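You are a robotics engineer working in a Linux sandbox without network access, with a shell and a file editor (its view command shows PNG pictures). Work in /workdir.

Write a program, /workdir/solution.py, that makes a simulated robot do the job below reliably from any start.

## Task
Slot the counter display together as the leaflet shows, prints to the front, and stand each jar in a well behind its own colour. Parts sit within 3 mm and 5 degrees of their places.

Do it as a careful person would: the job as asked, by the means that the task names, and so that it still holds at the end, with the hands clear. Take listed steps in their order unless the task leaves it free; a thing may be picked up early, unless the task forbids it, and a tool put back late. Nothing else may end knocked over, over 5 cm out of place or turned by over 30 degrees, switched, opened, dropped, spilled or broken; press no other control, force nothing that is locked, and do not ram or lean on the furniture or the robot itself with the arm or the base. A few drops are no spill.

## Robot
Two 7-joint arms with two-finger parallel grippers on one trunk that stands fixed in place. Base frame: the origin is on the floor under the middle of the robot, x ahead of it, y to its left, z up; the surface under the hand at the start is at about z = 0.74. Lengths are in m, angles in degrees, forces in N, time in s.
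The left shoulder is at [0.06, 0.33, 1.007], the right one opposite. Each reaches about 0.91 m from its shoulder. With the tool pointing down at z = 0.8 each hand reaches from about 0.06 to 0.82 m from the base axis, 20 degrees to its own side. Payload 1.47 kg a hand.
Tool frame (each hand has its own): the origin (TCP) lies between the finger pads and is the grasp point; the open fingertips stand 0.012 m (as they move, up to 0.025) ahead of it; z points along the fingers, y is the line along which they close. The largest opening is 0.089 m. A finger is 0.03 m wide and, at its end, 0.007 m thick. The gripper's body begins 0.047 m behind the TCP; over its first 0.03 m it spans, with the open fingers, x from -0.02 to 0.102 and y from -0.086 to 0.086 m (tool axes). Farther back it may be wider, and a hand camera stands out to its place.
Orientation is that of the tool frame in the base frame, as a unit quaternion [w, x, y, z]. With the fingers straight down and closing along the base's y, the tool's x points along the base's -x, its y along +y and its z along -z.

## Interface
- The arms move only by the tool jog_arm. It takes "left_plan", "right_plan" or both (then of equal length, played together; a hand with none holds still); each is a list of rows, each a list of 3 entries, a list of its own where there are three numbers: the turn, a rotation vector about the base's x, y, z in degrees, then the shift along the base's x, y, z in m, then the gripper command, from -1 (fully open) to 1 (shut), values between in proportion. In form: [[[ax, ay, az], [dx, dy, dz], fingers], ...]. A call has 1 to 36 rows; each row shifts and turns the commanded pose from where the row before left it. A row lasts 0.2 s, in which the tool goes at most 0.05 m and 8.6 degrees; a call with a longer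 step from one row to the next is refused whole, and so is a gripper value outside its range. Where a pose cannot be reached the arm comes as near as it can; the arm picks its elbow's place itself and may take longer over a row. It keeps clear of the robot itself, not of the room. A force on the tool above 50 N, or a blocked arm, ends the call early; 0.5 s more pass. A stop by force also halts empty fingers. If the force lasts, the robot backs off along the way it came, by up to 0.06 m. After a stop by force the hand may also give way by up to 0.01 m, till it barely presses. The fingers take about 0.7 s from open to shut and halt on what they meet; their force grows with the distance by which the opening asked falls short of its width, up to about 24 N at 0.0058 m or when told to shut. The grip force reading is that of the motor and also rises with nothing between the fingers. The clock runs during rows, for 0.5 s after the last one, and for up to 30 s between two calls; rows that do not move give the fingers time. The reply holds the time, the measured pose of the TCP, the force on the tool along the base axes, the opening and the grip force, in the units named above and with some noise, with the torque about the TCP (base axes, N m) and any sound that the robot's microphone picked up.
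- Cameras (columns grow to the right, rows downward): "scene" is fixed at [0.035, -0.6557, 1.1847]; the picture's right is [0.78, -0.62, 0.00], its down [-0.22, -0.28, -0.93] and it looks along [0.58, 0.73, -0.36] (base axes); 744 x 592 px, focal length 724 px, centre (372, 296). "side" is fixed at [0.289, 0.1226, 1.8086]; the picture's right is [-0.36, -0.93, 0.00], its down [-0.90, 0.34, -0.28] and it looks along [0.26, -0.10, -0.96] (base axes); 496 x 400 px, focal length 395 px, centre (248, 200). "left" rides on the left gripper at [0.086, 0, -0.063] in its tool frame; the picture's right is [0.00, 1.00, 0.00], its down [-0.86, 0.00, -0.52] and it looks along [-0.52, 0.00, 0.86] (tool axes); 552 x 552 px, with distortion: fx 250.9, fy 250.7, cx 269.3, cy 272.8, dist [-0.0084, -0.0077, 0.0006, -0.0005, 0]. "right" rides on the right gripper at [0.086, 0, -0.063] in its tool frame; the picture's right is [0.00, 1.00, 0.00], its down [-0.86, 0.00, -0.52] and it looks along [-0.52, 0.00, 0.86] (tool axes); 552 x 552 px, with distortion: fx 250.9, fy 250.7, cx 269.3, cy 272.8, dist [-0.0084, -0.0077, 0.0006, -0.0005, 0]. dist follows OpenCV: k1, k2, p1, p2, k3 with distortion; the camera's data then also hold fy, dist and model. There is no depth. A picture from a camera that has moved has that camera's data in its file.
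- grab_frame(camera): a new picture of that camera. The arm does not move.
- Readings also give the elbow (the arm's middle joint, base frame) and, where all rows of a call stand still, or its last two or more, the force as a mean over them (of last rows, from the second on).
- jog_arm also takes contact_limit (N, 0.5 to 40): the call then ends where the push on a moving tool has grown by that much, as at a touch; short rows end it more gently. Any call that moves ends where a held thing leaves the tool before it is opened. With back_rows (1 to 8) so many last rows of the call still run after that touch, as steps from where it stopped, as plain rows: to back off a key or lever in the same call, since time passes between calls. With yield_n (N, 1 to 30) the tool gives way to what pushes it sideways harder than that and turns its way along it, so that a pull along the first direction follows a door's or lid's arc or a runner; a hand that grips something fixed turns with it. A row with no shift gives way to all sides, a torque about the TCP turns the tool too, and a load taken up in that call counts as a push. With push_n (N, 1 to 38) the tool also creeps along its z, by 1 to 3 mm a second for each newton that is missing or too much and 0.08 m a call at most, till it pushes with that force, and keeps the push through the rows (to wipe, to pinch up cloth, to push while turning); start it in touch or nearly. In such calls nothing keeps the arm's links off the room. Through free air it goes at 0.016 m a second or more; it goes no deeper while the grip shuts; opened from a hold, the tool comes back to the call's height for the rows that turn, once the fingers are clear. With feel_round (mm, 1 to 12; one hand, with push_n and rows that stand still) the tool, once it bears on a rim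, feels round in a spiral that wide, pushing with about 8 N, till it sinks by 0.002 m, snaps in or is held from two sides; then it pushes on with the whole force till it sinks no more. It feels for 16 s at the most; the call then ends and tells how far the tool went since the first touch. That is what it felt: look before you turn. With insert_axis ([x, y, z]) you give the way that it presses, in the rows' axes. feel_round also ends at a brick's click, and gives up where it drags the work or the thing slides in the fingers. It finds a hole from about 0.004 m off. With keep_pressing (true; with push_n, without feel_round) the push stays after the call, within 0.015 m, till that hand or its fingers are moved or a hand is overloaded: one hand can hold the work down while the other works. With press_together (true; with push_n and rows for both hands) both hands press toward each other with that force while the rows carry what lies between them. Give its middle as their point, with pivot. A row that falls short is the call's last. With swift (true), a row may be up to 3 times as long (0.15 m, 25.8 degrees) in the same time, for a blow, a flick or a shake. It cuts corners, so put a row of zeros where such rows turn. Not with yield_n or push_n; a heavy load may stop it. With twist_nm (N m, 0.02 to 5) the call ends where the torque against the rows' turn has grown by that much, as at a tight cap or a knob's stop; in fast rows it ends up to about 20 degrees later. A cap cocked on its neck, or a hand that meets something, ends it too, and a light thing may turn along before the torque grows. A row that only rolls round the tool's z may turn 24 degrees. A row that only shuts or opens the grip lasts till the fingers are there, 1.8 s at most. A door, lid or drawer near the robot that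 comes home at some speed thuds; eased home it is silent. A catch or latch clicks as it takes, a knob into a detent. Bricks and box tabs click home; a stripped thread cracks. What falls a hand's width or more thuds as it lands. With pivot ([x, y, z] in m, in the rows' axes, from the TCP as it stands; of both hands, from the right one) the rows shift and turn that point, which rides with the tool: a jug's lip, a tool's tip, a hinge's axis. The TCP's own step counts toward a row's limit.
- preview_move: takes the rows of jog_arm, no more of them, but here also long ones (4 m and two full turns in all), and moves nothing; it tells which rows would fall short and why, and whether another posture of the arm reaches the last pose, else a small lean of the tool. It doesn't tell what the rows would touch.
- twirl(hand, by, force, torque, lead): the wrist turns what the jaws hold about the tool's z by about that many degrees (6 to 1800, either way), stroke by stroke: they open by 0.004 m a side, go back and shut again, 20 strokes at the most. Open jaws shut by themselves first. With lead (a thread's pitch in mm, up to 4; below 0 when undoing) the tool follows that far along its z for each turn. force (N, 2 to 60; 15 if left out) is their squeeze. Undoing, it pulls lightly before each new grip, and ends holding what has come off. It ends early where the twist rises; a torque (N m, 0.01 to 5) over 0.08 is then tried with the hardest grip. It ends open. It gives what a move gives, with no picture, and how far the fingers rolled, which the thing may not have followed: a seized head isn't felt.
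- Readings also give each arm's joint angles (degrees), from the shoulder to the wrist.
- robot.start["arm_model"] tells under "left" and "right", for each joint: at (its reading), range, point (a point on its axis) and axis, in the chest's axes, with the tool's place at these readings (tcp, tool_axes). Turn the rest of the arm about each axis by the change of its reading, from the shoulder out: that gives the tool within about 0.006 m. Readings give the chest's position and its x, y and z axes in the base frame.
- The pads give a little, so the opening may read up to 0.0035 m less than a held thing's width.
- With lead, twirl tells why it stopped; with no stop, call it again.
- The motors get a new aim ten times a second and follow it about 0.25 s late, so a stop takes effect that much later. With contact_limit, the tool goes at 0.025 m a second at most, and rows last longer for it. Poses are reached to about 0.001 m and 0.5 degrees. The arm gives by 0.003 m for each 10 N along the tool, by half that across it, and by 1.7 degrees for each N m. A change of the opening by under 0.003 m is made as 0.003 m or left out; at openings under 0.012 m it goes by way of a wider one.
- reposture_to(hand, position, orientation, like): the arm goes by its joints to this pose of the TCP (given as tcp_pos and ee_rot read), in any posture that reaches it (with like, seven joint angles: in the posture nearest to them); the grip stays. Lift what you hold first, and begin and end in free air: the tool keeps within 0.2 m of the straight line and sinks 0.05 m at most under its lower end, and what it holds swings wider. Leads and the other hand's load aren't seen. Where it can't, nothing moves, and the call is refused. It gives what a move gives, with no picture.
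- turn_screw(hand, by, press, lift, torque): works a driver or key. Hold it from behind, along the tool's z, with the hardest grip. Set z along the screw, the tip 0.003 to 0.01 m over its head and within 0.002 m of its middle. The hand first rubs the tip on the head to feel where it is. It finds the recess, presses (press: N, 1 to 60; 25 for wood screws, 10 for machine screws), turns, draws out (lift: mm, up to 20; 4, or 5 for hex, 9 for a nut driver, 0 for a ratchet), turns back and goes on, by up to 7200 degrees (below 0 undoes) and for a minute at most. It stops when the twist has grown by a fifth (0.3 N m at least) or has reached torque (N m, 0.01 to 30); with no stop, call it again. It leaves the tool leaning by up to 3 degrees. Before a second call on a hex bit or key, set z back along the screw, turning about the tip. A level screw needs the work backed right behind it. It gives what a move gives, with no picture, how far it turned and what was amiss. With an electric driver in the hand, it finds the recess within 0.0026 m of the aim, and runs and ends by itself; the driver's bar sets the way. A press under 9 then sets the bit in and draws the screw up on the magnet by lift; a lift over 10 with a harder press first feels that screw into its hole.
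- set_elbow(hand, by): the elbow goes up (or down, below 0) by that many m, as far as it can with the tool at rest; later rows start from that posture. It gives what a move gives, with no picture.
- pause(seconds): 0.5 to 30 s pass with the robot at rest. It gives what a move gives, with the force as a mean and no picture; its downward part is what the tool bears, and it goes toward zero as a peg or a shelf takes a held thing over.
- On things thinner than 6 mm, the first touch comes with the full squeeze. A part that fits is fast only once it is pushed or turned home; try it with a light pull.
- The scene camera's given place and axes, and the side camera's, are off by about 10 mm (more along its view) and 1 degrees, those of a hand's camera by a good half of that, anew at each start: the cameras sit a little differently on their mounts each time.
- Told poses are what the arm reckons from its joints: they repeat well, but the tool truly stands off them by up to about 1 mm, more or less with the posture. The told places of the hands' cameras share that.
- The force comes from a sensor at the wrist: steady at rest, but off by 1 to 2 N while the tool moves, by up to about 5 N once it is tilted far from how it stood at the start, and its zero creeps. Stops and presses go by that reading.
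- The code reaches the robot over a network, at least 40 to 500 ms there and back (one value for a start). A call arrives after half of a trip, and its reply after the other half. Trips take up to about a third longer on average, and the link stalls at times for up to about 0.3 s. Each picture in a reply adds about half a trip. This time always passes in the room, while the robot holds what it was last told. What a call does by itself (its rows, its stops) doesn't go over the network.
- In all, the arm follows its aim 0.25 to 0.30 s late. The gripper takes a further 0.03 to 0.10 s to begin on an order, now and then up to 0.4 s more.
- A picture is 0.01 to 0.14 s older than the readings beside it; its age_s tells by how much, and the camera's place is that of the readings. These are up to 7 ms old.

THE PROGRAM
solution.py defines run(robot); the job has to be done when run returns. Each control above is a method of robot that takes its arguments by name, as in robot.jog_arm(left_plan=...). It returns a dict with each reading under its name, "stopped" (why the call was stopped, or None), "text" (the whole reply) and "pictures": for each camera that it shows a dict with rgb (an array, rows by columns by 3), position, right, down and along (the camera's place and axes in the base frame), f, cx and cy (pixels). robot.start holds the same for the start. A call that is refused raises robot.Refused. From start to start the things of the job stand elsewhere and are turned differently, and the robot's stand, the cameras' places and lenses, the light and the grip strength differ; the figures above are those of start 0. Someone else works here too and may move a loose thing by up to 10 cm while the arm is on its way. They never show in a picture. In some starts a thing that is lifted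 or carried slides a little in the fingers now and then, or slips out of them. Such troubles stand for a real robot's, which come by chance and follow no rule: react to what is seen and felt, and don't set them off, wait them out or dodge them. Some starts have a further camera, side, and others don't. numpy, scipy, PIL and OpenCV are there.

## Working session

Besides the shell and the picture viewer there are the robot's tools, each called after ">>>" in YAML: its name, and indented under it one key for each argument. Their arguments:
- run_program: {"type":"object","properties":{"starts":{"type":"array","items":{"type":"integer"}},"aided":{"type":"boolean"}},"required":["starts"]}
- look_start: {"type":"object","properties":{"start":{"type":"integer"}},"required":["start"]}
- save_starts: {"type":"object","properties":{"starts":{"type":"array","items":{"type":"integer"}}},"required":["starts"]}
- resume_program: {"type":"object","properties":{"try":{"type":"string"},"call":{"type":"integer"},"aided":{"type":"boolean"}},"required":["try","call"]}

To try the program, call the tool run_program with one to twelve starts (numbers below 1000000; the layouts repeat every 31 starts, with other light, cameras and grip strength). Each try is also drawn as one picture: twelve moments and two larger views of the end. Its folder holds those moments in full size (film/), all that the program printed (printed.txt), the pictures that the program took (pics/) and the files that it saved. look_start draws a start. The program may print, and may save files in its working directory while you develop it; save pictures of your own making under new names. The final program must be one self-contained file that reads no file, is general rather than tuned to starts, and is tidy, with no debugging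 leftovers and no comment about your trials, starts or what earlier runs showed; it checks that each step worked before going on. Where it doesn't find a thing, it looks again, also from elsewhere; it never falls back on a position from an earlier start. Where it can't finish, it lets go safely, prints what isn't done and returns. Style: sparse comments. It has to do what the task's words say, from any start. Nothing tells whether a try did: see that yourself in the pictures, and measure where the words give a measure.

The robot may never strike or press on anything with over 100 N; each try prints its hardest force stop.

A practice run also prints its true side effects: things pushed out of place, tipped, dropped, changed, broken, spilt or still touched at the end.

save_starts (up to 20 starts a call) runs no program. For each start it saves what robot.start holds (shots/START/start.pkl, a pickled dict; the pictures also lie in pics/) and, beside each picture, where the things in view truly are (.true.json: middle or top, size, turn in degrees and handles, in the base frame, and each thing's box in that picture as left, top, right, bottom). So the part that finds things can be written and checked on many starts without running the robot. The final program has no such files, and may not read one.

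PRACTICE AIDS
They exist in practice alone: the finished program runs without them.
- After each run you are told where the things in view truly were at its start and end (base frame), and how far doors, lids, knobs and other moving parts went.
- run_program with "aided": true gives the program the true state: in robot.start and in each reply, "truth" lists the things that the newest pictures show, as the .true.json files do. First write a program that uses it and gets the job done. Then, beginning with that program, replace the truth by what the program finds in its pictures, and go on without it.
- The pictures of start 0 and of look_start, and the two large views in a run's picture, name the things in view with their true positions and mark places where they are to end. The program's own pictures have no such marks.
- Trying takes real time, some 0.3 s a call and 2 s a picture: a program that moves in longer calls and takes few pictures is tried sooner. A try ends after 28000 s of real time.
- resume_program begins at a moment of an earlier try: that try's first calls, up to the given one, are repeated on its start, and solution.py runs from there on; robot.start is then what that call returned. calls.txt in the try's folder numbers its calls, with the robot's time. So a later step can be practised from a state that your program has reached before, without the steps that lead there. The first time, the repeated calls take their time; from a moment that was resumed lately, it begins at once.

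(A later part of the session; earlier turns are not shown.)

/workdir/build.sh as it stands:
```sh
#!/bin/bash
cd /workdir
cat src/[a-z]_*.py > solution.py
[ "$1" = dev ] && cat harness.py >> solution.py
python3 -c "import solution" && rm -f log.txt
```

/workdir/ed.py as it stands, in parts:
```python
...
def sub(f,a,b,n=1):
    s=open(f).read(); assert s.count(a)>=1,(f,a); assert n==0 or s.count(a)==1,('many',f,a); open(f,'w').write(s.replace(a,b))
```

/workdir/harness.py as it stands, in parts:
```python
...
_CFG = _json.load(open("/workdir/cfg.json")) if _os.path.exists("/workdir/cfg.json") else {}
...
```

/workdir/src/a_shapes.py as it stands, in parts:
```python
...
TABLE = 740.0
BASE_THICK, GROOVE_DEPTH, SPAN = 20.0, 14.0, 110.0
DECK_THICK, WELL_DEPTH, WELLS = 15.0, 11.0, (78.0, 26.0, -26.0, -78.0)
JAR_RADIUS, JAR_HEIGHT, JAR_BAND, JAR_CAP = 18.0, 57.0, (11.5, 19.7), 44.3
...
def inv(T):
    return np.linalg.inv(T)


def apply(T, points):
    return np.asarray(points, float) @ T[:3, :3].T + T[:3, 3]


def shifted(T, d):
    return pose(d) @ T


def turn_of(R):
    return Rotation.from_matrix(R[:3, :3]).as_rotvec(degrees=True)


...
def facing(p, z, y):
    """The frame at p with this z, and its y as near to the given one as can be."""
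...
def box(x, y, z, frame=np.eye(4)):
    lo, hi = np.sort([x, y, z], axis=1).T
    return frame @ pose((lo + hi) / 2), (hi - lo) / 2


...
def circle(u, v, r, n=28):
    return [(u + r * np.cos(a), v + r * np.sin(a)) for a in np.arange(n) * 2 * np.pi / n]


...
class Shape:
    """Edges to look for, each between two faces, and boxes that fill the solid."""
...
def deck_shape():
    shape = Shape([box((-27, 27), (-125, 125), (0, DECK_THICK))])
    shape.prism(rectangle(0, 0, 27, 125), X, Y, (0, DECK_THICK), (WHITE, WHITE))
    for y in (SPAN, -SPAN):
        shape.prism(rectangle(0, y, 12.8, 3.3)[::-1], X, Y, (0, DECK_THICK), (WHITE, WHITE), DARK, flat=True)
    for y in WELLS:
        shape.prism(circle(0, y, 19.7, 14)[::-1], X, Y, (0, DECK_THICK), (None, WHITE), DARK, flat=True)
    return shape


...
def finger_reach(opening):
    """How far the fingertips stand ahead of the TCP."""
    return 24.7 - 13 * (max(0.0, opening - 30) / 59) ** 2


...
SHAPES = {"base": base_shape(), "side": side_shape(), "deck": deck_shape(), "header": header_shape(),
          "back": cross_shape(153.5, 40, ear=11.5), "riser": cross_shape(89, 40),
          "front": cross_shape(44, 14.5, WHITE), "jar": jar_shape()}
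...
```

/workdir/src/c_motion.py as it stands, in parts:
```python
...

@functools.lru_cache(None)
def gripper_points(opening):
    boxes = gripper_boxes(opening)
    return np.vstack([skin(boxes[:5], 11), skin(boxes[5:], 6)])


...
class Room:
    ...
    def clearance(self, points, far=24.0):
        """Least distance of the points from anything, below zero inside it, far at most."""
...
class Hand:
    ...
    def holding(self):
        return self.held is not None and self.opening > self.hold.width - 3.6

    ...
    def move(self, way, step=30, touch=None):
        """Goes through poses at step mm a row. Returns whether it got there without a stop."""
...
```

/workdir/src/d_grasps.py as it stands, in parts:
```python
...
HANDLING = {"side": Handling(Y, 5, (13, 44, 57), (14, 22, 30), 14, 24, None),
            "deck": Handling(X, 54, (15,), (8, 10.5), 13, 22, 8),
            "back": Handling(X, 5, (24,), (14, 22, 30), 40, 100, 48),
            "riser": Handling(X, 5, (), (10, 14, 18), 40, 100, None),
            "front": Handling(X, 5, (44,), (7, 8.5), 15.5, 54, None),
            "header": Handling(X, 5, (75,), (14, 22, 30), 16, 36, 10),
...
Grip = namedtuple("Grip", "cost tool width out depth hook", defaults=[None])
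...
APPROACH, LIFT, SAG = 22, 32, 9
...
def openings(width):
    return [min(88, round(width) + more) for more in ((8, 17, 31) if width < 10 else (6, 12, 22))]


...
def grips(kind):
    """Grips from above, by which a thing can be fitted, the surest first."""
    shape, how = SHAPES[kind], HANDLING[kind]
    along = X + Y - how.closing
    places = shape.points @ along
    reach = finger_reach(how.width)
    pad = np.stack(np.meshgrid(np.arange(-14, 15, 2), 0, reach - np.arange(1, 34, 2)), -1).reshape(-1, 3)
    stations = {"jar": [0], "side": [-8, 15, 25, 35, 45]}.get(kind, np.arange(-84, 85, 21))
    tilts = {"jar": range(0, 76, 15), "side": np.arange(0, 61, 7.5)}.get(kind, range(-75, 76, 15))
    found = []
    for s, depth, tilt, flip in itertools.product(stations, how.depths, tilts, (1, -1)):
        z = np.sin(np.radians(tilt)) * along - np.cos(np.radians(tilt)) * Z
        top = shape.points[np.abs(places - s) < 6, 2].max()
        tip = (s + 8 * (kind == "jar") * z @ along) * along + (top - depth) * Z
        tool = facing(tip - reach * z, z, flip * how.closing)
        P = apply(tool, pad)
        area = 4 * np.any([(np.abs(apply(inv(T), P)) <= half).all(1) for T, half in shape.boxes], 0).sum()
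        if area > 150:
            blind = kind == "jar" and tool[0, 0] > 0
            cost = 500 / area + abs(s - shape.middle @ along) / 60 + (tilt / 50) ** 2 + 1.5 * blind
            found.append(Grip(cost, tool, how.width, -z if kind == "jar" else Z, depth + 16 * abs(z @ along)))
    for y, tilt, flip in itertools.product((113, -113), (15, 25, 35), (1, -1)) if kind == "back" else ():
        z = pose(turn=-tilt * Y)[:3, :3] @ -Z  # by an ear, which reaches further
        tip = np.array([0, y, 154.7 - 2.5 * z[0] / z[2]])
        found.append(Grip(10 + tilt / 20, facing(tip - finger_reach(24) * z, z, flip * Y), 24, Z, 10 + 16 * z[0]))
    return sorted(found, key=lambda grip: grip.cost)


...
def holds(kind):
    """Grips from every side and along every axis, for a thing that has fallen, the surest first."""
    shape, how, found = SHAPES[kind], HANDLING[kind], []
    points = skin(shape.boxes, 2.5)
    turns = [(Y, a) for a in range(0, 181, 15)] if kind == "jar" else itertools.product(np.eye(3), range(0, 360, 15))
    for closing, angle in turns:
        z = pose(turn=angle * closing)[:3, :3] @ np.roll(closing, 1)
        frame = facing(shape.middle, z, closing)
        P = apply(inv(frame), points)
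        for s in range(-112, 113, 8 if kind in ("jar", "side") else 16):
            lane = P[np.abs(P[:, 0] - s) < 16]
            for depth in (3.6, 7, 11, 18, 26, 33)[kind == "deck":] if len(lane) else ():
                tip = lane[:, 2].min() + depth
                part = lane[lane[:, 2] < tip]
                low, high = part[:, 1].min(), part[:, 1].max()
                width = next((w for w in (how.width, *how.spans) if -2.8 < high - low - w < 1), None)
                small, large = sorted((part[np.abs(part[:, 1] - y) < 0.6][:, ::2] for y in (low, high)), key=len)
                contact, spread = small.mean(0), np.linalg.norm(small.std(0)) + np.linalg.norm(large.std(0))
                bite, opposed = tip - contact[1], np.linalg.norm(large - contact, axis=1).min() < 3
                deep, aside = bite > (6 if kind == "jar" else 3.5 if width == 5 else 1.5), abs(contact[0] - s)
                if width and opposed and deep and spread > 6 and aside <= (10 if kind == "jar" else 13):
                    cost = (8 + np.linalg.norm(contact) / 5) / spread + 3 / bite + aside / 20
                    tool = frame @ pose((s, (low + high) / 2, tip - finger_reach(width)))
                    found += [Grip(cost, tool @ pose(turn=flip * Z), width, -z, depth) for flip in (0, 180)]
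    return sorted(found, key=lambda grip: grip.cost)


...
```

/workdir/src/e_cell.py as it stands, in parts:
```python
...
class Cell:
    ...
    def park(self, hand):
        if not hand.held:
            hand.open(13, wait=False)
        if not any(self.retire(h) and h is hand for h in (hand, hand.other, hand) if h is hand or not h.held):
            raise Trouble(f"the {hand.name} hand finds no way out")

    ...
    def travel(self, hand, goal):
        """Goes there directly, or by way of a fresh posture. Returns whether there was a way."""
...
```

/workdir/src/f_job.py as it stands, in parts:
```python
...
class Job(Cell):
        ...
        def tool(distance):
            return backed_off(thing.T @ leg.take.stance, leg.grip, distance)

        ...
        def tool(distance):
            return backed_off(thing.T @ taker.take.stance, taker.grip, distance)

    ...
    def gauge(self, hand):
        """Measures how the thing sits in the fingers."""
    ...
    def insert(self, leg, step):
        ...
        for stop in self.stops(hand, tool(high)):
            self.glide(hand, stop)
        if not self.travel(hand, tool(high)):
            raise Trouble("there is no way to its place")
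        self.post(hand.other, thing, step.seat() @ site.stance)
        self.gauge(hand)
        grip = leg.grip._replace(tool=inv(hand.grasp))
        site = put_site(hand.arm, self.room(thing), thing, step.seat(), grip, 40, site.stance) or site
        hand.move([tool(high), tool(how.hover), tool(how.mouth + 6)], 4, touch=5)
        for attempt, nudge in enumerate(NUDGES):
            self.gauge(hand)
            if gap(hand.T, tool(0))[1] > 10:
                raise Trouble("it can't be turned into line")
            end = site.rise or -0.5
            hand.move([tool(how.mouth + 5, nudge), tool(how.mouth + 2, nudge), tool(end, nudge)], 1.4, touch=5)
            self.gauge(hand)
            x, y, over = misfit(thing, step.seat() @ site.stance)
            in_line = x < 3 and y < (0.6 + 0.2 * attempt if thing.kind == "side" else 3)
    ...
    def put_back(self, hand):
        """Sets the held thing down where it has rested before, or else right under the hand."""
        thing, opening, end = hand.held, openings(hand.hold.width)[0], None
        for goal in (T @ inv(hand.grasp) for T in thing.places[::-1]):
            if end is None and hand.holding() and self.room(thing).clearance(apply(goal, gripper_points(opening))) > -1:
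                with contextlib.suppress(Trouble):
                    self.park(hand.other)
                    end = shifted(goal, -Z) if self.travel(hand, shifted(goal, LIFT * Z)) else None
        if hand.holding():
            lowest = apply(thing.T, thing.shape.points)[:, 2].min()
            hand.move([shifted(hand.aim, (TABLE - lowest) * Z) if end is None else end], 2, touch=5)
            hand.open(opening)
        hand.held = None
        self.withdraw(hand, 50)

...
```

```bash
cd /workdir && echo '{}' > cfg.json && cat ev.sh lr.sh ed.py && cat harness.py && ./ev.sh 023_start5 0 999 170 | tail -50
```

```text
#!/bin/bash
# ev.sh run [from-call] [to-call] [width] : key events
f=$(ls -d /workdir/runs/$1/ 2>/dev/null | head -1)log.txt
awk -v a=${2:-0} -v b=${3:-99999} '/^\[/{n=substr($1,2)+0} n>=a && n<=b' $f | grep -E "STEP|\] plan|^      |RECOVER|MISSING|Trouble with|FALLEN|left the tool|REFUSED|preview:|travel .* False|Error" | sed 's/  */ /g; s/\[ /[/g; s/ \]/]/g; s/-0\. /0 /g; s/0\. /0 /g; s/ cpu [0-9.]*$//; s/ [0-9]*s\]/]/; s/ sw [-0-9]* / /; s/\.0,/,/g; s/\.0\]/]/g; s/ \[[0-9, ]*\]$//; s/ real [0-9]*//' | uniq | cut -c1-${4:-170}
#!/bin/bash
# lr.sh run from-call to-call [width]
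f=$(ls -d /workdir/runs/$1/ | head -1)log.txt
awk -v a=$2 -v b=$3 '/^\[/{n=substr($1,2)+0} n>=a && n<=b' $f | grep -v "travel .* True" | grep -v "gauge grasp" | sed 's/  */ /g; s/\[ /[/g; s/ \]/]/g; s/-0\. /0 /g; s/0\. /0 /g; s/ cpu 0\.[0-9]$//; s/ [0-9]*s\]/]/; s/ sw [-0-9]* / /; s/ err .*//; s/ err$//; s/ at \[.*//' | sed -E ':a; s/(\] |; )[a-z]+ [0-9.]+\/[0-9]+ ; /\1/; ta' | cut -c1-${4:-200}
A,B,C,D,E,F=['/workdir/src/'+n+'.py' for n in('a_shapes','b_vision','c_motion','d_grasps','e_cell','f_job')]
H='/workdir/harness.py'
def sub(f,a,b,n=1):
    s=open(f).read(); assert s.count(a)>=1,(f,a); assert n==0 or s.count(a)==1,('many',f,a); open(f,'w').write(s.replace(a,b))


# ---- dev harness (not part of the final program) ----
import pickle as _pickle, time as _time, os as _os, traceback as _tb, json as _json
np.set_printoptions(precision=1, suppress=True, linewidth=200)
_CFG = _json.load(open("/workdir/cfg.json")) if _os.path.exists("/workdir/cfg.json") else {}
_S = dict(calls=0, t0=_time.time(), pics=0, job=None, rt=0)
_START = (_os.getcwd().rsplit("start", 1) + [""])[1]
_log = open("log.txt", "w", buffering=1)


_rec = open("rec.pkl", "wb")


def _swivel(r, h):
    hand = _S["job"].hands[h == "right"]
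    P = hand.arm.frames(np.radians(r[h + "_joint angles"]))[1]
    u = unit(P[5] - P[1])
    side = unit(np.cross(Z, u))
    return hand.side * np.degrees(np.arctan2((P[3] - P[1]) @ side, (P[3] - P[1]) @ np.cross(u, side)))


def L(*a):
    print("[%d %.0fs]" % (_S["calls"], _S["rt"]), *a, file=_log)


def _inject(f, k):
    job, key = _S["job"], "left_plan" if "left_plan" in k else "right_plan"
    rows, hand = k[key], _S["job"].hands[key == "right_plan"] if _S["job"] else None
    if not (_S.get("drop") and hand.held and "contact_limit" not in k and sum(np.linalg.norm(r[1]) for r in rows) > 0.09):
        return f(**k)
    _S["drop"] = False
    r = int(_S["rng"].integers(1, max(2, int(len(rows) * 0.75))))
    wide = float(np.clip(1 - 2 * (hand.opening + 12) / 88.8, -1, 1))
    f(**{key: rows[:r] + [[a, b, wide] for a, b, _ in rows[r:r + 3]] + [[[0, 0, 0], [0, 0, 0], wide]] * 3})
    _S["calls"] += 1
    reply = dict(f(**{key: [[[0, 0, 0], [0, 0, 0], 1.0]] * 3}))
    reply["stopped"] = "INJECTED: the held thing left the tool"
    return reply


class _Spy:
    def __init__(self, robot):
        self._r = robot

    def __getattr__(self, name):
        f = getattr(self._r, name)
        if name in ("start", "Refused"):
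            return f

        def call(**k):
            _S["calls"] += 1
            try:
                r = _inject(f, k) if name == "jog_arm" else f(**k)
            except Exception as e:
                L("  REFUSED", name, str(e)[:200])
                raise
            _S["rt"] = r.get("time_s", _S["rt"])
            _S["last"] = r
            _pickle.dump((name, k, {a: b for a, b in r.items() if a != "pictures"}), _rec)
            _rec.flush()
            if name == "preview_move":
                if "fall short" in r["text"]:
                    L("  preview:", r["text"][:300].replace("\n", " "))
            elif name != "grab_frame":
                h = k.get("hand") or ("left" if "left_plan" in k else "right")
                sound = [l for l in r["text"].split("\n") if "sound" in l.lower() or "heard" in l.lower()]
                L("  %s %s n%d%s" % (name[:3], h[0], len(k.get(h + "_plan", [])), " c%g" % k["contact_limit"] if "contact_limit" in k else ""),
                  np.array(r[h + "_tcp_pos"]) * 1e3, "F", np.array(r[h + "_wrist_force"]), "w%.1f" % (r[h + "_opening"] * 1e3),
                  "sw %d J7 %d" % (_swivel(r, h), r[h + "_joint angles"][6]), r["stopped"] or "", *sound)
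            return r
        return call


def _wrap(cls, name, show=lambda a, r: ""):
    f = getattr(cls, name)

    def g(*a, **k):
        t = _time.process_time()
        r = f(*a, **k)
        L(name, show(a, r), "cpu %.1f" % (_time.process_time() - t))
        return r
    setattr(cls, name, g)


def _p(T):
    return np.r_[T[:3, 3], turn_of(T)]


_look = Hand.look


def _look2(self):
    v = _look(self)
    _S["pics"] += 1
    v.id = _S["calls"]
    cv2.imwrite("v%d.png" % v.id, np.clip(v.rgb, 0, 255).astype(np.uint8)[..., ::-1])
    v.truth = _S["last"].get("truth")
    return v


Hand.look = _look2
_fit = fit


def fit(views, targets, things, *a, **k):
    before = {t: t.T for t in targets}
    r = _fit(views, targets, things, *a, **k)
    if len(views) <= 2 and _S.get("surveyed") and targets or len(targets) > 10 and not _S.get("surveyed"):
        L("   fit", [v.id for v in views], "; ".join("%s %.2f/%d %s" % (t.colour or t.kind, *r[t], offset(before[t], t.T) if targets[t] is not None and (not t.placed or np.abs(offset(before[t], t.T)).max() > 0.45) else "") for t in targets),
          "err", *[_p(v.error) for v in views[:2] if np.abs(_p(v.error)).max() > 0])
    if len(views) <= 2 and _S.get("surveyed") or len(targets) > 10:
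        _pickle.dump(dict(views=[dict(id=v.id, tool=v.tool, mount=v.mount.T, error=v.error, hands=v.hands, f=v.f, centre=v.centre, dist=v.dist, truth=v.truth) for v in views],
                          things=[(t.kind, t.colour, t.T, t.placed, t in targets) for t in {*things, *targets}]), open("fit%d.pkl" % _S["calls"], "wb"))
    return r


_misfit = misfit


def misfit(thing, seat):
    r = _misfit(thing, seat)
    L("   misfit %.1f %.1f %.1f" % r, offset(seat, thing.T), "at", _p(thing.T))
    return r


def _legs(a, legs):
    out = ["thing %s" % _p(legs[0].thing.T)]
    for p in legs:
        out.append("%s c%.1f w%d tip %s z %s y %s take w%d %s" % (p.hand.name, p.cost, p.grip.width, apply(p.grip.tool, (0, 0, 24.7)), p.grip.tool[:3, 2], p.grip.tool[:3, 1], p.take.opening, turn_of(p.take.stance))
                   + (" put h%.1f %s" % (p.put.rise, turn_of(p.put.stance)) if p is legs[-1] else " meet %s" % _p(p.put)))
    if len(legs) > 1:
        _print("relay%d" % len(legs), end="; ")
    return "\n      ".join(out)


_wrap(Job, "plan", lambda a, r: _legs(a, r) if r else "NONE")
_fallen = fallen


def fallen(kind, colour, views, things, cloud, guesses):
    t = _time.process_time()
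    T = _fallen(kind, colour, views, things, cloud, guesses)
    thing = Thing(kind, np.eye(4) if T is None else T, colour)
    names = {'side': 'side board', 'deck': 'deck', 'front': 'front board', 'riser': 'riser', 'back': 'back board', 'header': 'header'}
    true = {tuple(x["centre"]): x for v in views for x in v.truth or [] if (colour or names[kind]) in x["name"]}
    c = apply(thing.T, (thing.shape.points.min(0) + thing.shape.points.max(0)) / 2)
    L("FALLEN", colour or kind, "NONE" if T is None else "%s tilt %d" % (c, np.degrees(np.arccos(T[2, 2]))), "true", [(np.round(np.array(k) * 1e3).tolist(), x.get("tilt")) for k, x in true.items()],
      [v.id for v in views], "cpu %.1f" % (_time.process_time() - t))
    _pickle.dump(dict(views=[_view(v) for v in views], things=[(t.kind, t.colour, t.T, t.placed, t is thing) for t in (*things, thing)], fixtures=_S["job"].fixtures, cloud=cloud, guesses=guesses),
                 open("fit%d.pkl" % _S["calls"], "wb"))
    return T


def _view(v):
    return dict(id=v.id, tool=v.tool, mount=v.mount.T, error=v.error, hands=v.hands, f=v.f, centre=v.centre, dist=v.dist, truth=v.truth)


_wrap(Cell, "calibrate", lambda a, r: "%s n%d mount %s base %s" % (a[1].name, len(r), offset(NOMINAL_MOUNT, a[1].mount.T), _p(a[0].base.T)))
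_wrap(Cell, "take_stock", lambda a, r: str(r))
_wrap(Cell, "travel", lambda a, r: "%s %s" % (a[1].name, r))
_wrap(Job, "post", lambda a, r: "eye %s" % (apply(a[1].T, NOMINAL_MOUNT[:3, 3]) - a[3][:3, 3]))
_wrap(Job, "seek", lambda a, r: "%s" % [t.colour or t.kind for t in a[1]])
_wrap(Job, "hand_over")
_wrap(Job, "review")
_missing = Cell.missing


def _missing2(self, views, things):
    r = _missing(self, views, things)
    if r:
        L("MISSING", [(t.colour or t.kind, t.placed) for t in r])
    return r


Cell.missing = _missing2
_wrap(Job, "put_back")
_wrap(Job, "gauge", lambda a, r: "grasp %s" % _p(inv(a[1].grasp)))
_recover = Job.recover


def _recover2(self):
    import sys
    L("RECOVER", repr(sys.exc_info()[1]))
    print("R%d:%s" % (_S["calls"], "".join(w[0] for w in str(sys.exc_info()[1]).split())), end="; ")
    return _recover(self)


Job.recover = _recover2
_do, _survey, _run = Job.attempt, Job.survey, run


def _dump(job):
    _pickle.dump(dict(things=[(t.kind, t.colour, t.T, t.placed) for t in job.things], places=[t.places for t in job.things], done={k: job.things.index(t) for k, t in job.done.items()},
                      fixtures=job.fixtures, leaflet=job.leaflet, colours=_S["colours"], calls=_S["calls"],
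                      hands=[(h.mount.T, h.aim, h.grip) for h in job.hands]), open("state%d.pkl" % _S["calls"], "wb"))


def _survey2(self):
    _S["job"] = self
    if _CFG.get("resume"):
        s = _pickle.load(open(_CFG["resume"], "rb"))
        for (kind, colour, T, placed), places in zip(s["things"], s["places"]):
            self.things.append(Thing(kind, T, colour))
            self.things[-1].placed, self.things[-1].places = placed, places
        self.base, self.fixtures, self.leaflet = self.things[0], s["fixtures"], s["leaflet"]
        for k, i in s["done"].items():
            self.things[i].placed = k
        for h, (m, aim, grip) in zip(self.hands, s["hands"]):
            h.mount.T, h.aim, h.grip = m, aim, grip
        _S["calls"], _S["colours"] = s["calls"], s["colours"]
    else:
        _S["colours"] = _survey(self)
        L("survey", _S["colours"], *[offset(NOMINAL_MOUNT, h.mount.T) for h in self.hands])
        for t in self.things:
            L("  ", t.kind, t.colour or "", _p(t.T))
    _S["surveyed"] = True
    return _S["colours"]


def _do2(self, step):
    _dump(self)
    if len(self.done) >= _CFG.get("stop", 99):
        raise SystemExit
    fresh = step.name not in _S.setdefault("seen", set())
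    _S["seen"].add(step.name)
    _S["step"] = _S.get("step", len(self.done) - 1) + fresh
    if "rng" not in _S:
        seed = int(abs(self.hands[0].robot.start["left_tcp_pos"][0] * 1e4 + self.hands[0].robot.start["right_tcp_pos"][1] * 1e7))
        _S["rng"] = np.random.default_rng(seed + _CFG.get("seed", 0))
    _S["drop"] = fresh and _S["step"] in _CFG.get("drop", {}).get(_START, _CFG.get("drop", {}).get("all", []))
    if _S["step"] >= _CFG.get("until", {}).get(_START, _CFG.get("until", {}).get("all", 99)):
        raise SystemExit
    L("STEP", len(self.done), step.name, "real %.0f" % (_time.time() - _S["t0"]))
    return _do(self, step)


Job.survey, Job.attempt = _survey2, _do2


_print = print


def print(*a, **k):
    if a and str(a[0]).startswith(("Not done", "Trouble with")):
        return L(*a)
    _print(*a, **k)


class _Skip(Exception):
    pass


def run(robot):
    try:
        _run(_Spy(robot))
    except SystemExit:
        pass
    except Exception:
        L(_tb.format_exc())
        print(_tb.format_exc()[-200:])
    print("done", len(_S["job"].done), "real %.0f" % (_time.time() - _S["t0"]))
    L("cwd", _os.getcwd())
    L("END real %.0f cpu %.0f pics %d" % (_time.time() - _S["t0"], _time.process_time(), _S["pics"]))
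    if _S["job"] and _S["job"].things:
        _pickle.dump([(t.kind, t.colour, t.T, t.placed) for t in _S["job"].things], open("end.pkl", "wb"))
[214] jog l n32 [761.4 403.6 1088.2] F [-0.1 -1.1 0.3] w0.0 J7 -17 INJECTED: the held thing left the tool
[214] RECOVER Trouble('the left hand was stopped on its way')
[236] FALLEN back [791.5 356.5 797.] tilt 48 true [([792, 357, 797], 48)]
[236] Trouble with the back board: the left hand was stopped on its way.
[236] STEP 4 back board
[236] plan thing [853.3 356.4 742.4 -0.1 -48.6 0.]
 left c3.9 w5 tip [0 112.4 62.7] z [0 -0.7 -0.7] y [1. 0 0.] take w36 [0 0 0.] meet [627.7 -11.6 838.4 0.4 -20 0.1]
 right c18.8 w5 tip [0 -84. 123.5] z [0 0.9 -0.5] y [1. 0 0.] take w36 [0 0 0.] put h25.6 [0 -5.5 0.]
[345] RECOVER Trouble('it does not go in')
[348] travel right False
[349] travel right False
[375] FALLEN back NONE true [([784, 76, 921], 9)]
[396] FALLEN back [784.1 75.7 921.3] tilt 8 true [([784, 76, 921], 9)]
[396] Trouble with the back board: it does not go in.
[396] STEP 4 back board
[396] plan thing [794.6 69.3 839.7 -4.5 -7.3 1.]
 right c16.4 w24 tip [0 -113. 156.5] z [0.6 0 -0.8] y [0 1. 0.] take w46 [0 0 0.] put h0.0 [0 0 0.]
[486] RECOVER Trouble('it does not go in')
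[516] FALLEN back [779.2 78. 931.9] tilt 8 true [([779, 78, 932], 8)]
[516] Trouble with the back board: it does not go in.
[516] STEP 4 back board
[516] plan thing [788.6 69.8 850.3 -5.8 -6.5 1.4]
 left c16.2 w24 tip [0 113. 155.9] z [0.4 0 -0.9] y [0 1. 0.] take w46 [0 0 0.] put h0.0 [0 0 0.]
[604] RECOVER Trouble('it does not go in')
[638] FALLEN back [787.7 78.5 889.3] tilt 7 true [([788, 79, 890], 7)]
[638] Trouble with the back board: it does not go in.
[638] STEP 4 back board
[638] plan thing [790.8 68.6 807.4 -6.9 -2.1 0.]
 right c17.2 w24 tip [0 -113. 156.5] z [0.6 0 -0.8] y [0 -1. -0.] take w46 [0 0 0.] put h0.0 [0 0 0.]
[657] RECOVER Trouble('it is not seen in the hand')
[687] FALLEN back NONE true [([803, 64, 895], 23)]
[708] FALLEN back [803.4 64.3 894.2] tilt 23 true [([803, 64, 895], 23)]
[708] Trouble with the back board: it is not seen in the hand.
[708] STEP 4 back board
[708] plan thing [815.6 94.3 818.3 16.8 28.4 -159.9]
 left c4.9 w5 tip [0 -92. 86.1] z [0 1. 0.] y [1. 0 0.] take w36 [0 0 0.] meet [590.6 113.8 864.6 0 -65.6 167.6]
 right c3.9 w5 tip [0 -32. 120.5] z [0 0 -1.] y [-1. 0 0.] take w36 [0 0 0.] meet [590.7 25.1 851.3 19.6 0 0.]
 left c18.4 w5 tip [0 63. 139.5] z [0 -0.9 -0.5] y [1. 0 0.] take w36 [0 0 0.] put h25.6 [0 -5.5 0.]
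[756] RECOVER Trouble('it is not seen in the hand')
[759] travel left False
[785] FALLEN back NONE true [([628, 74, 793], 121)]
[806] FALLEN back NONE true [([628, 74, 793], 121)]
[827] FALLEN back NONE true [([628, 74, 793], 121)]
[852] FALLEN back NONE true [([628, 74, 793], 121)]
[876] FALLEN back NONE true [([628, 74, 793], 121)]
[899] FALLEN back NONE true [([628, 74, 793], 121)]
[923] FALLEN back NONE true [([628, 74, 793], 121)]
[947] FALLEN back NONE true [([628, 74, 793], 121)]
[971] FALLEN back NONE true [([628, 74, 793], 121)]
[995] FALLEN back NONE true [([628, 74, 793], 121)]
```

```bash
cd /workdir && ./lr.sh 023_start5 268 292 190; echo ...; ./lr.sh 023_start5 340 353 190; ./lr.sh 023_start5 412 432 190
```

```text
[268] rep l n0 [369.9 409.5 1089.5] F [-0.1 -1. 0.1] w12.8 J7 148 
[270] jog l n23 [627.6 64.7 905.4] F [0.1 -1.4 0.5] w12.8 J7 145 
[270] post eye [-211.2 -0.8 232.2]
[272] fit [271, 272] side 0.77/162 [0.5 -0.1 0 -0.4 0 0.1]; side 0.82/115 [0.5 0.1 0 -0.7 0 -0.]; deck 0.99/589 [-0.7 -0.7 0.1 0.1 0 0.1]; deck 0.92/604 [0.5 0.3 0 0 0 0.]; back 0.86/322 [-1
[273] jog r n19 c5 [782.3 -39.4 987.9] F [-0.3 -1.6 0.1] w4.8 J7 -98 stopped in row 13 (right hand): the force on the tool changed by as much as was asked; the commanded pose now lies on the
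[275] fit [274, 275] deck 0.99/599 [0.3 0.6 0 0 0.1 0.3]; back 0.92/242 [0.9 0.4 0.5 0 -0.2 -0.2]
[276] jog r n36 c5 [782.1 -39.5 987.9] F [-0.8 -1.7 0.6] w4.8 J7 -98 stopped in row 6 (right hand): the force on the tool changed by as much as was asked; the commanded pose now lies on the 
[278] fit [277, 278] back 0.92/244 [-0.2 -0.2 -0.3 -0.1 0 0.1]
[278] misfit 4.0 0.5 80.1 [11.1 0.3 79.2 -0.1 -0.7 -0.2]
[279] jog r n2 [782. -38.9 993.2] F [-0.7 -1.5 -1.8] w4.8 J7 -96 
[281] fit [280, 281] back 0.91/305 [0.1 -0.1 0.5 0 0 -0.1]
[282] jog r n36 c5 [782.2 -38.6 987.9] F [-0.3 -1.5 0.4] w4.8 J7 -97 stopped in row 9 (right hand): the force on the tool changed by as much as was asked; the commanded pose now lies on the 
[284] fit [283, 284] deck 0.99/598 [0 -0.6 0 0 0 -0.]; back 0.92/244 [0 -0.2 -0.7 -0.1 0 -0.]
[284] misfit 3.0 0.7 80.0 [10 0.5 79.1 -0.2 -0.3 -0.2]
[285] jog r n3 [782.2 -38.7 993.7] F [-0.4 -1.5 -1.1] w4.8 J7 -95 
[287] fit [286, 287] deck 0.99/596 [0.1 0.7 0.1 0 0 0.]; back 0.92/302 [0.2 0.3 0.6 0.2 0 0.]
[288] jog r n36 c5 [782.2 -39.1 987.9] F [-0.4 -1.5 0.] w4.8 J7 -97 stopped in row 9 (right hand): the force on the tool changed by as much as was asked; the commanded pose now lies on the r
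[290] fit [289, 290] back 0.92/245 [-0.1 -0.3 -0.6 -0.2 0 -0.]
[290] misfit 3.0 0.6 80.1 [10.1 0.4 79.2 -0.2 -0.3 -0.2]
[291] jog r n2 [781.7 -39.3 993.4] F [-0.6 -1.6 -1.4] w4.8 J7 -96 
...
[341] fit [340, 341] back 0.89/311 [0 0.4 0.6 0.1 0 -0.]
[342] jog r n36 c5 [781.2 -40.5 987.6] F [-0.2 -1.6 0.7] w4.8 J7 -96 stopped in row 9 (right hand): the force on the tool changed by as much as was asked; the commanded pose now lies on the 
[344] fit [343, 344] back 0.89/251 [0 0.1 -0.4 0 0 0.1]
[344] misfit 0.9 0.2 79.9 [8. -0.2 79.4 -0.1 -0.1 0.2]
[345] jog r n3 [780.8 -40.2 992.7] F [-0.7 -1.4 -1.4] w4.8 J7 -95 
[345] RECOVER Trouble('it does not go in')
[347] jog l n22 [369.9 410.7 1090.7] F [0.7 -1.1 0.3] w12.8 J7 144 
[348] set r n0 [780.8 -40.1 993.5] F [-0.8 -1.6 -1.4] w4.8 J7 -95 
[348] travel right False
[349] set r n0 [780.8 -40.1 993.5] F [-0.8 -1.6 -1.4] w4.8 J7 -95 
[349] travel right False
[350] jog r n36 c5 [781.4 -40.3 987.7] F [-0.2 -1.6 0.2] w4.8 J7 -96 stopped in row 7 (right hand): the force on the tool changed by as much as was asked; the commanded pose now lies on the 
[351] jog r n2 [781.4 -40.3 987.6] F [-0.8 -1.6 -0.5] w12.8 J7 -96 
[352] jog r n17 c8 [777.6 -108.1 1036.6] F [-0.8 -1.8 -0.3] w12.8 J7 -94 
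[352] put_back
[413] fit [412, 413] side 0.72/124 [-0.5 0.1 0 -0.1 0 -0.]; deck 0.64/530 [-0.8 -2.3 0.5 0.7 0.9 0.4]; deck 0.81/313 [0 1.2 0.6 -0.6 -0.3 0.2]; back 0.42/295 [-6.2 -0.9 -2.5 -0.3 3.3 -0.8]
[413] fit [412, 413] side 0.37/112 [0.5 0.1 0 0.1 0 -0.1]; deck 0.67/530 [-0.4 -2.4 0.8 0.8 0.7 0.4]; deck 0.81/312 [0.2 1.5 0.5 -0.6 -0.3 0.3]; back 0.80/292 [1. -1.6 -1.4 -0.2 -0.9 0.2]
[414] jog r n24 c5 [771.2 -46.5 1043.4] F [0.3 -0.6 -0.4] w24.5 J7 -137 stopped in row 14 (right hand): the force on the tool changed by as much as was asked; the commanded pose now lies on 
[416] fit [415, 416] side 0.31/88 [0.5 0.1 0 -0.4 0 -0.]; deck 0.75/524 [-0.4 -1.1 0.5 0.6 0.6 0.]; back 0.67/353 [-5.4 -1.1 -0.2 -0.5 2.8 0.9]
[416] fit [415, 416] side 0.34/94 [0.5 0.1 0 -0.4 0 -0.]; deck 0.75/524 [-0.4 -1.2 0.6 0.6 0.6 -0.]; back 0.68/345 [-1.1 0.7 1. 0.1 1.8 0.]
[417] jog r n36 c5 [769.8 -45.6 1041.7] F [0.4 -0.5 -0.4] w24.5 J7 -136 stopped in row 7 (right hand): the force on the tool changed by as much as was asked; the commanded pose now lies on t
[419] fit [418, 419] side 0.30/83 [0.2 0.2 0 -0.8 0 -0.]; deck 0.86/521 [0.2 0 1. 0.6 -0.4 -0.]; deck 0.73/345 [0.2 0.3 0.5 -0.2 -0.4 0.2]; back 0.68/309 [1.7 -1.6 -0.7 -0.7 -0.6 -0.2]
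[419] fit [418, 419] side 0.33/83 [0.3 0.1 0 -0.7 0 -0.]; deck 0.87/519 [0.3 0 1. 0.7 -0.4 -0.1]; back 0.67/305 [0.2 -1.5 0.3 -0.6 0.3 -0.3]
[419] misfit 3.1 0.9 93.6 [-2.3 -0.9 92.1 -0.7 1.6 0.4]
[420] jog r n3 [770.2 -45.2 1047.7] F [0.5 -0.7 -0.5] w24.5 J7 -137 
[422] fit [421, 422] side 0.28/83 [0.2 0.3 0 -1.1 0 -0.1]; deck 0.94/518 [0.9 0.6 1.3 0.6 -0.4 -0.4]; deck 0.74/345 [0.5 -0.3 0.2 -0.1 -0.1 0.1]; back 0.81/366 [-1.4 -0.1 -0.2 -0.1 -0.3 -1.]
[423] jog r n36 c5 [770.3 -47. 1033.7] F [0.3 -0.7 1.4] w24.5 J7 -135 stopped in row 15 (right hand): the force on the tool changed by as much as was asked; the commanded pose now lies on th
[425] fit [424, 425] side 0.34/85 [0.3 0.2 0 -1.2 0 -0.1]; deck 0.99/515 [0.4 0.5 0.9 0.4 -0.3 -0.3]; deck 0.73/352 [0.2 -0.2 0.3 0 -0.5 0.1]; back 0.75/250 [-1.8 -1.1 -0.7 -0.5 0.4 0.1]
[425] fit [424, 425] side 0.34/85 [0.3 0.2 0 -1.2 0 -0.1]; deck 0.99/515 [0.4 0.5 0.9 0.4 -0.3 -0.3]; deck 0.73/352 [0.2 -0.2 0.3 0 -0.5 0.1]; back 0.75/250 [-1.8 0.7 0.6 0.2 0.9 -0.6]
[425] misfit 4.9 3.0 86.2 [-4.4 -3. 83.6 -1.2 1.5 -0.3]
[426] jog r n2 [770.6 -46.3 1040.2] F [0.3 -0.8 0.7] w24.5 J7 -136 
[428] fit [427, 428] side 0.35/83 [0.2 0.2 0 -0.8 0 -0.]; deck 0.99/514 [0.2 0.7 0.4 -0.2 1.1 -0.2]; deck 0.72/349 [-0.3 -0.3 0.3 0.3 -1. -0.1]; back 0.74/262 [-0.4 -0.8 -0.3 -0.3 0.3 -0.1]
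[428] fit [427, 428] side 0.35/83 [0.2 0.2 0 -0.8 0 -0.]; deck 0.99/514 [0.2 0.7 0.4 -0.2 1.1 -0.2]; deck 0.72/349 [-0.3 -0.3 0.3 0.3 -1. -0.1]; back 0.74/262 [-0.4 -0.8 -0.3 -0.3 0.3 -0.1]
[429] jog r n36 c5 [769.8 -46. 1033.6] F [0.4 -0.8 1.4] w24.5 J7 -135 stopped in row 10 (right hand): the force on the tool changed by as much as was asked; the commanded pose now lies on th
[431] fit [430, 431] side 0.35/85 [0.2 0.2 0 -0.8 0 -0.1]; deck 0.99/518 [0 0.2 0.3 0.4 -1.2 0.2]; deck 0.71/352 [0 -0.1 0.2 0.2 -0.8 0.1]; back 0.74/247 [0 -1.5 -0.2 -0.4 -0.1 -0.2]
[431] fit [430, 431] side 0.34/85 [0.2 0.2 0 -0.8 0 -0.1]; deck 0.99/518 [0 0.2 0.3 0.4 -1.2 0.2]; deck 0.71/352 [0 -0.1 0.2 0.2 -0.8 0.1]; back 0.74/247 [0 -1.5 -0.2 -0.4 -0.1 -0.2]
[431] misfit 5.2 3.6 87.2 [-4.7 -3.6 83.3 -1.7 1.3 -0.3]
[432] jog r n2 [770.6 -47.1 1039.3] F [0.3 -1. -0.8] w24.5 J7 -136 
```

```bash
cd /workdir && cp -r src old/src_v4 && cat > e12.py <<'EOF'
from ed import *
sub(A,'''    shape = Shape([box((-27, 27), (-125, 125), (0, DECK_THICK))])
''','''    walls = np.sort([-125, 125, *np.add.outer(WELLS, (-WELL_RADIUS, WELL_RADIUS)).ravel()]).reshape(-1, 2)
    shape = Shape([box((-27, 27), (-125, 125), (0, DECK_THICK - WELL_DEPTH)),
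                   *(box((s * WELL_RADIUS, s * 27), (-125, 125), (0, DECK_THICK)) for s in (1, -1)),
                   *(box((-27, 27), wall, (0, DECK_THICK)) for wall in walls)])
''')
sub(A,"circle(0, y, 19.7, 14)","circle(0, y, WELL_RADIUS, 14)")
sub(A,"DECK_THICK, WELL_DEPTH, WELLS = 15.0, 11.0, (78.0","DECK_THICK, WELL_DEPTH, WELL_RADIUS, WELLS = 15.0, 11.0, 19.7, (78.0")
sub(D,'''    pad = np.stack(np.meshgrid(np.arange(-14, 15, 2), 0, reach - np.arange(1, 34, 2)), -1).reshape(-1, 3)
''','''    pad = np.stack(np.meshgrid(np.arange(-14, 15, 2), 24 * (kind == "deck"), reach - np.arange(1, 34, 2)), -1)
''')
sub(D,"        P = apply(tool, pad)\n","        P = apply(tool, pad.reshape(-1, 3))\n")
sub(D,'''@functools.lru_cache(None)
def grips(kind):''','''def well_grips(kind):
    """Grips on a deck whose sides can't be reached: a finger in each of two wells."""
    tips = [np.array([0, (a + b) / 2, DECK_THICK - 8]) for a, b in zip(WELLS, WELLS[1:])] * (kind == "deck")
    return [Grip(7 + abs(tip[1]) / 30, facing(tip + finger_reach(26) * Z, -Z, flip * Y), 26, Z, 8)
            for tip in tips for flip in (1, -1)]


@functools.lru_cache(None)
def grips(kind):''')
sub(D,'''    found = []
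    for s, depth, tilt, flip in''','''    found = well_grips(kind)
    for s, depth, tilt, flip in''')
sub(D,"    shape, how, found = SHAPES[kind], HANDLING[kind], []\n    points = skin","    shape, how, found = SHAPES[kind], HANDLING[kind], well_grips(kind)\n    points = skin")

sub(F,'''        hand.move([tool(high), tool(how.hover), tool(how.mouth + 6)], 4, touch=5)
''','''        hand.move([tool(high)], 4, touch=5)
        shy = -1 + 0.4 * turn_of(site.stance)[1] if step.kind in ("back", "riser", "front") else 0
        for ahead in np.add(shy, (0, -2, 2, -4, 3.5)):  # a board passes the decks and posts with little room
            way = [tool(how.hover, (ahead, 0)), tool((how.hover + how.mouth + 6) / 2, (ahead, 0)), tool(how.mouth + 6)]
            if hand.move([shifted(hand.aim, max(0, (way[0] - hand.aim)[2, 3]) * Z), *way], 4, touch=5):
                break
            self.gauge(hand)
''')
sub(F,'''        """Sets the held thing down where it has rested before, or else right under the hand."""
        thing, opening, end = hand.held, openings(hand.hold.width)[0], None
        for goal in (T @ inv(hand.grasp) for T in thing.places[::-1]):
            if end is None and hand.holding() and self.room(thing).clearance(apply(goal, gripper_points(opening))) > -1:
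                with contextlib.suppress(Trouble):
                    self.park(hand.other)
                    end = shifted(goal, -Z) if self.travel(hand, shifted(goal, LIFT * Z)) else None
        if hand.holding():
            lowest = apply(thing.T, thing.shape.points)[:, 2].min()
            hand.move([shifted(hand.aim, (TABLE - lowest) * Z) if end is None else end], 2, touch=5)
''','''        """Sets the held thing down where it has rested before, or else on a free part of the mat."""
        thing, opening, room = hand.held, openings(hand.hold.width)[0], self.room(hand.held)
        points = apply(thing.T, thing.shape.points)
        foot = np.r_[points[:, :2].mean(0), points[:, 2].min()]
        spots = [apply(self.base.T, (x, y * hand.side, -BASE_THICK)) for x in (-140, -60, 20) for y in (290, 200, 0)]
        free = [shifted(thing.T, spot - foot) for spot in spots if room.clearance(points + spot - foot + 12 * Z) > 11]
        for goal in (T @ inv(hand.grasp) for T in thing.places[::-1] + free):
            with contextlib.suppress(Trouble):
                if hand.holding() and room.clearance(apply(goal, gripper_points(opening))) > -1:
                    self.park(hand.other)
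                    if self.travel(hand, shifted(goal, (LIFT + SAG) * Z)):
                        break
        if hand.holding():
            lowest = apply(thing.T, thing.shape.points)[:, 2].min()
            hand.move([shifted(hand.aim, (TABLE - lowest) * Z)], 2, touch=5)
''')
EOF
python3 e12.py && ./build.sh dev && cat t24.py t5.py && time python3 t24.py 023_start15:198
```

```text
"""offline: plan from a state pickle: t24.py run:call"""
from t15 import *
import dev,solution as S
def state(run,n):
    s=pickle.load(open(f'runs/{run}/state{n}.pkl','rb')); j=job(int(run.split('start')[1])%31); j.things=[]
    for (k,c,T,p),pl in zip(s['things'],s['places']):
        o=Thing(k,T,c); o.placed=p; o.places=pl; j.things.append(o)
    j.base=j.things[0]; j.fixtures=s['fixtures']; j.leaflet=s['leaflet']; j.steps=j.leaflet_steps(s['colours'])
    return j
if __name__=='__main__':
  for a in sys.argv[1:]:
    run,n=a.split(':'); j=state(run,int(n)); step=j.next_step(); ts=j.candidates(step)
    d=direct_plan(j.hands,[(t,j.room(t)) for t in ts],step.seat(),[])
    print(step.name,'direct',show(d) if d else None)
    r=relay_plan(j.hands,ts[0],j.room(ts[0]),step.seat(),[],j.base.T[:3,3]); print('relay',show(r) if r else None)
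from dev import *
import time,sys
KIND={'stepped side board':'side','jar deck':'deck','low front board':'front','riser board':'riser','tall back board':'back','header sign':'header'}
def world(i):
    th=[]
    for t in truth(i):
        k=KIND.get(t['name'],'jar'); c=np.array(t['centre'])*1e3
        yaw=0 if k=='jar' else (t['yaw']+180)%180-90
        th.append(Thing(k,pose((c[0],c[1],749),(0,0,yaw)),t['name'].split()[0] if k=='jar' else None))
    b=[t for t in th if t.kind=='back'][0].T
    return Thing('base',pose((b[0,3]-82,b[1,3]-285,769))),th
class FakeRobot:
    def __init__(s,st): s.start=st
def job(i):
    j=Job(FakeRobot(load(i))); base,th=world(i); j.base=base; j.things=[base]+th
    j.place_leaflet(base.T@pose((130,0,-20),(0,15,0)))
    j.fixtures=[box(*MAT,base.T),box((-102, 103), (-138, 138), (-BASE_THICK, -9), base.T)]+[b for t in th if t.kind not in('jar','deck') for b in holder(t)]
    return j
STEPS=[('side',None,pose((0,110,-14))),('side',None,pose((0,-110,-14))),('deck',None,pose((-38.5,0,30))),('deck',None,pose((35,0,75))),('back',None,pose((68,0,0))),('riser',None,pose((2,0,0))),('front',None,pose((-70.5,0,0))),('header',None,pose((68,0,137.5)))]
STEPS+=[('jar',c,pose((x,y,z))) for x,z in((35,79),(-38.5,34)) for y,c in zip(WELLS,HUES)]
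if __name__=='__main__':
  verbose='-v' in sys.argv
  for i in [int(a) for a in sys.argv[1:] if a!='-v']:
    j=job(i); B=j.base.T; line=[]
    print('start',i,B[:2,3],end='\n' if verbose else ' ')
    for k,c,S in STEPS:
        t0=time.time()
        ch=[(t,j.room(t)) for t in j.things if t.kind==k and t.colour==c and not t.placed]
        p=direct_plan(j.hands,ch,B@S,[])
        if not p: line.append(k+':NONE'); t=ch[0][0]
        else:
            p=p[0]; t=p.thing; g=p.grip.tool; tilt=np.degrees(np.arctan2(g[0,2]+g[1,2],-g[2,2])); tip=apply(g,(0,0,24.7))
            h=p.hand; h.held,h.grasp=t,inv(g); h.readings[h.name+'_opening']=p.grip.width/1e3
            o=h.other; T,q=o.ready(0); o.readings[o.name+'_tcp_pos']=T[:3,3]/1e3; o.readings[o.name+'_ee_rot']=np.roll(Rotation.from_matrix(T[:3,:3]).as_quat(),1); o.readings[o.name+'_joint angles']=np.degrees(q)
            def at(T):
                h.aim=T; h.readings[h.name+'_tcp_pos']=T[:3,3]/1e3; h.readings[h.name+'_ee_rot']=np.roll(Rotation.from_matrix(T[:3,:3]).as_quat(),1); t.T=T@h.grasp
            a=t.T@p.take.stance@g; at(a); lh=lift_height(h.arm,j.room(t),h.points(SAG),a); a=shifted(a,lh*Z); at(a); q=h.arm.solve(a,p.take.joints)
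            goal=shifted(B@S@p.put.stance@g,HANDLING[k].hover*Z); goal=next((G for G in (shifted(goal,e*Z) for e in ((8,) if k=='jar' else (24,12))) if h.arm.spare(G)>8),goal); mark='' if lh==LIFT else '^%d'%lh; top=0
            for s in j.stops(h,goal)+[goal]:
                w=j.way(h,h.aim,q,s)
                if w is None: mark+='!' if s is goal else '?'
                elif w: q=h.arm.follow(trace([h.aim,*w],50,15),q)[-1]; top=max(top,*[apply(T@h.grasp,t.shape.points)[:,2].min() for T in w]); at(s)
            h.held=None
            line.append('%s%.0f%s/%d'%(h.name[0],p.cost,mark,top-749))
            if verbose: print('  %-6s %-5s c%.1f tip%s tilt%3.0f cam%+d take c%.1f w%d %s sp%d| put c%.1f h%.1f %s sp%d way %s %.1fs'%(k,p.hand.name,p.cost,tip.round(),tilt,np.sign(g[0,0]+g[1,0]),p.take.cost,p.take.opening,turn_of(p.take.stance)[1:].round(),p.hand.arm.spare(t.T@p.take.stance@g),p.put.cost,p.put.rise,turn_of(p.put.stance)[1:].round(),p.hand.arm.spare(B@S@p.put.stance@g),w and len(w),time.time()-t0))
        t.T=B@S; t.placed=True
    print(*line)
upper deck direct r c10.0 w26 tip[0 0 7] z[0 0 -1] y[ 0 1 0] o48 h0
relay r c9.5 w26 tip[0 0 7] z[0 0 -1] y[ 0 1 0] o48 meet[ 499 -152 944] | l c3.7 w54 tip[ 0 28 23] z[0 0.5 0.9] y[-1 0 0] o76 meet[ 504 -156 936] | r c2.3 w54 tip[ 0 20 2] z[0 -0.3 -1 ] y[ 1 0 0] o76 h0
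real	0m18.708s
user	0m18.710s
sys	0m0.035s
```

```bash
cd /workdir
python3 - <<'EOF'
from ed import *
sub(H,"_print = print\n","_grips = grips\nif _CFG.get('wells'):\n    def grips(kind):\n        return well_grips(kind) if kind == 'deck' else _grips(kind)\n_print = print\n")
EOF
./build.sh dev; (python3 t5.py 0 5 & python3 t5.py 8 20; wait); sed -n '196,200p' runs/023_start15/calls.txt | cut -c1-150; ./lr.sh 023_start15 196 199 120
```

```text
start 0 [620.  65.] l3/54 r2/54 r4/96 l5/141 l2/146 l7/144 l8/98 l2/217 r4/135 r6/135 l5/135 r6/135 r6/90 r5/90 r5/90 r5/90
start 5 [720.  65.] l6/54 r2/54 l4/96 l8/132 l14/167 l10/144 l8/98 l15/192 r6?/135 r7/135 l6?/135 r7/135 r5/90 r6/90 r5/90 r5/90
start 8 [670.  65.] l4/54 r2/54 l4/96 l6/132 l8/137 l7/144 l8/98 l3/205 r5/135 r7/135 l5?/135 r6/135 r4/90 r6/90 r5/90 r5/90
start 20 [620. 115.] l2/54 r2/54 r4/96 l4/141 l2/146 l7/144 l8/98 l2/217 l4/135 r7/135 l5/135 r6/135 r5/90 r6/90 r5/90 r5/90
196 387.0 s jog_arm
197 387.3 s grab_frame
198 387.8 s grab_frame
199 401.1 s preview_move
200 407.3 s jog_arm
[196] jog l n5 c8 [531.4 15.3 852.5] F [0.2 -0.4 -0.7] w59.6 J7 -46 
[196] misfit 0.2 0.1 0.2 [0 0.1 0.2 0 0 0.1]
[198] fit [197, 198] deck 0.95/611 [0.1 -0.1 -0.1 0 -0.3 0.]
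[198] misfit 0.3 0.1 0.2 [0.1 0 0 0 -0.3 0.1]
[198] STEP 3 upper deck real 549
[198] misfit 164.3 1.9 -92.8 [-162.9 1.9 -94.4 0.1 -2.2 -0.2]
[198] plan NONE cpu 12.7
```

```bash
cd /workdir && echo '{"wells":1,"until":{"all":5}}' > cfg.json
```

```text
(no output)
```

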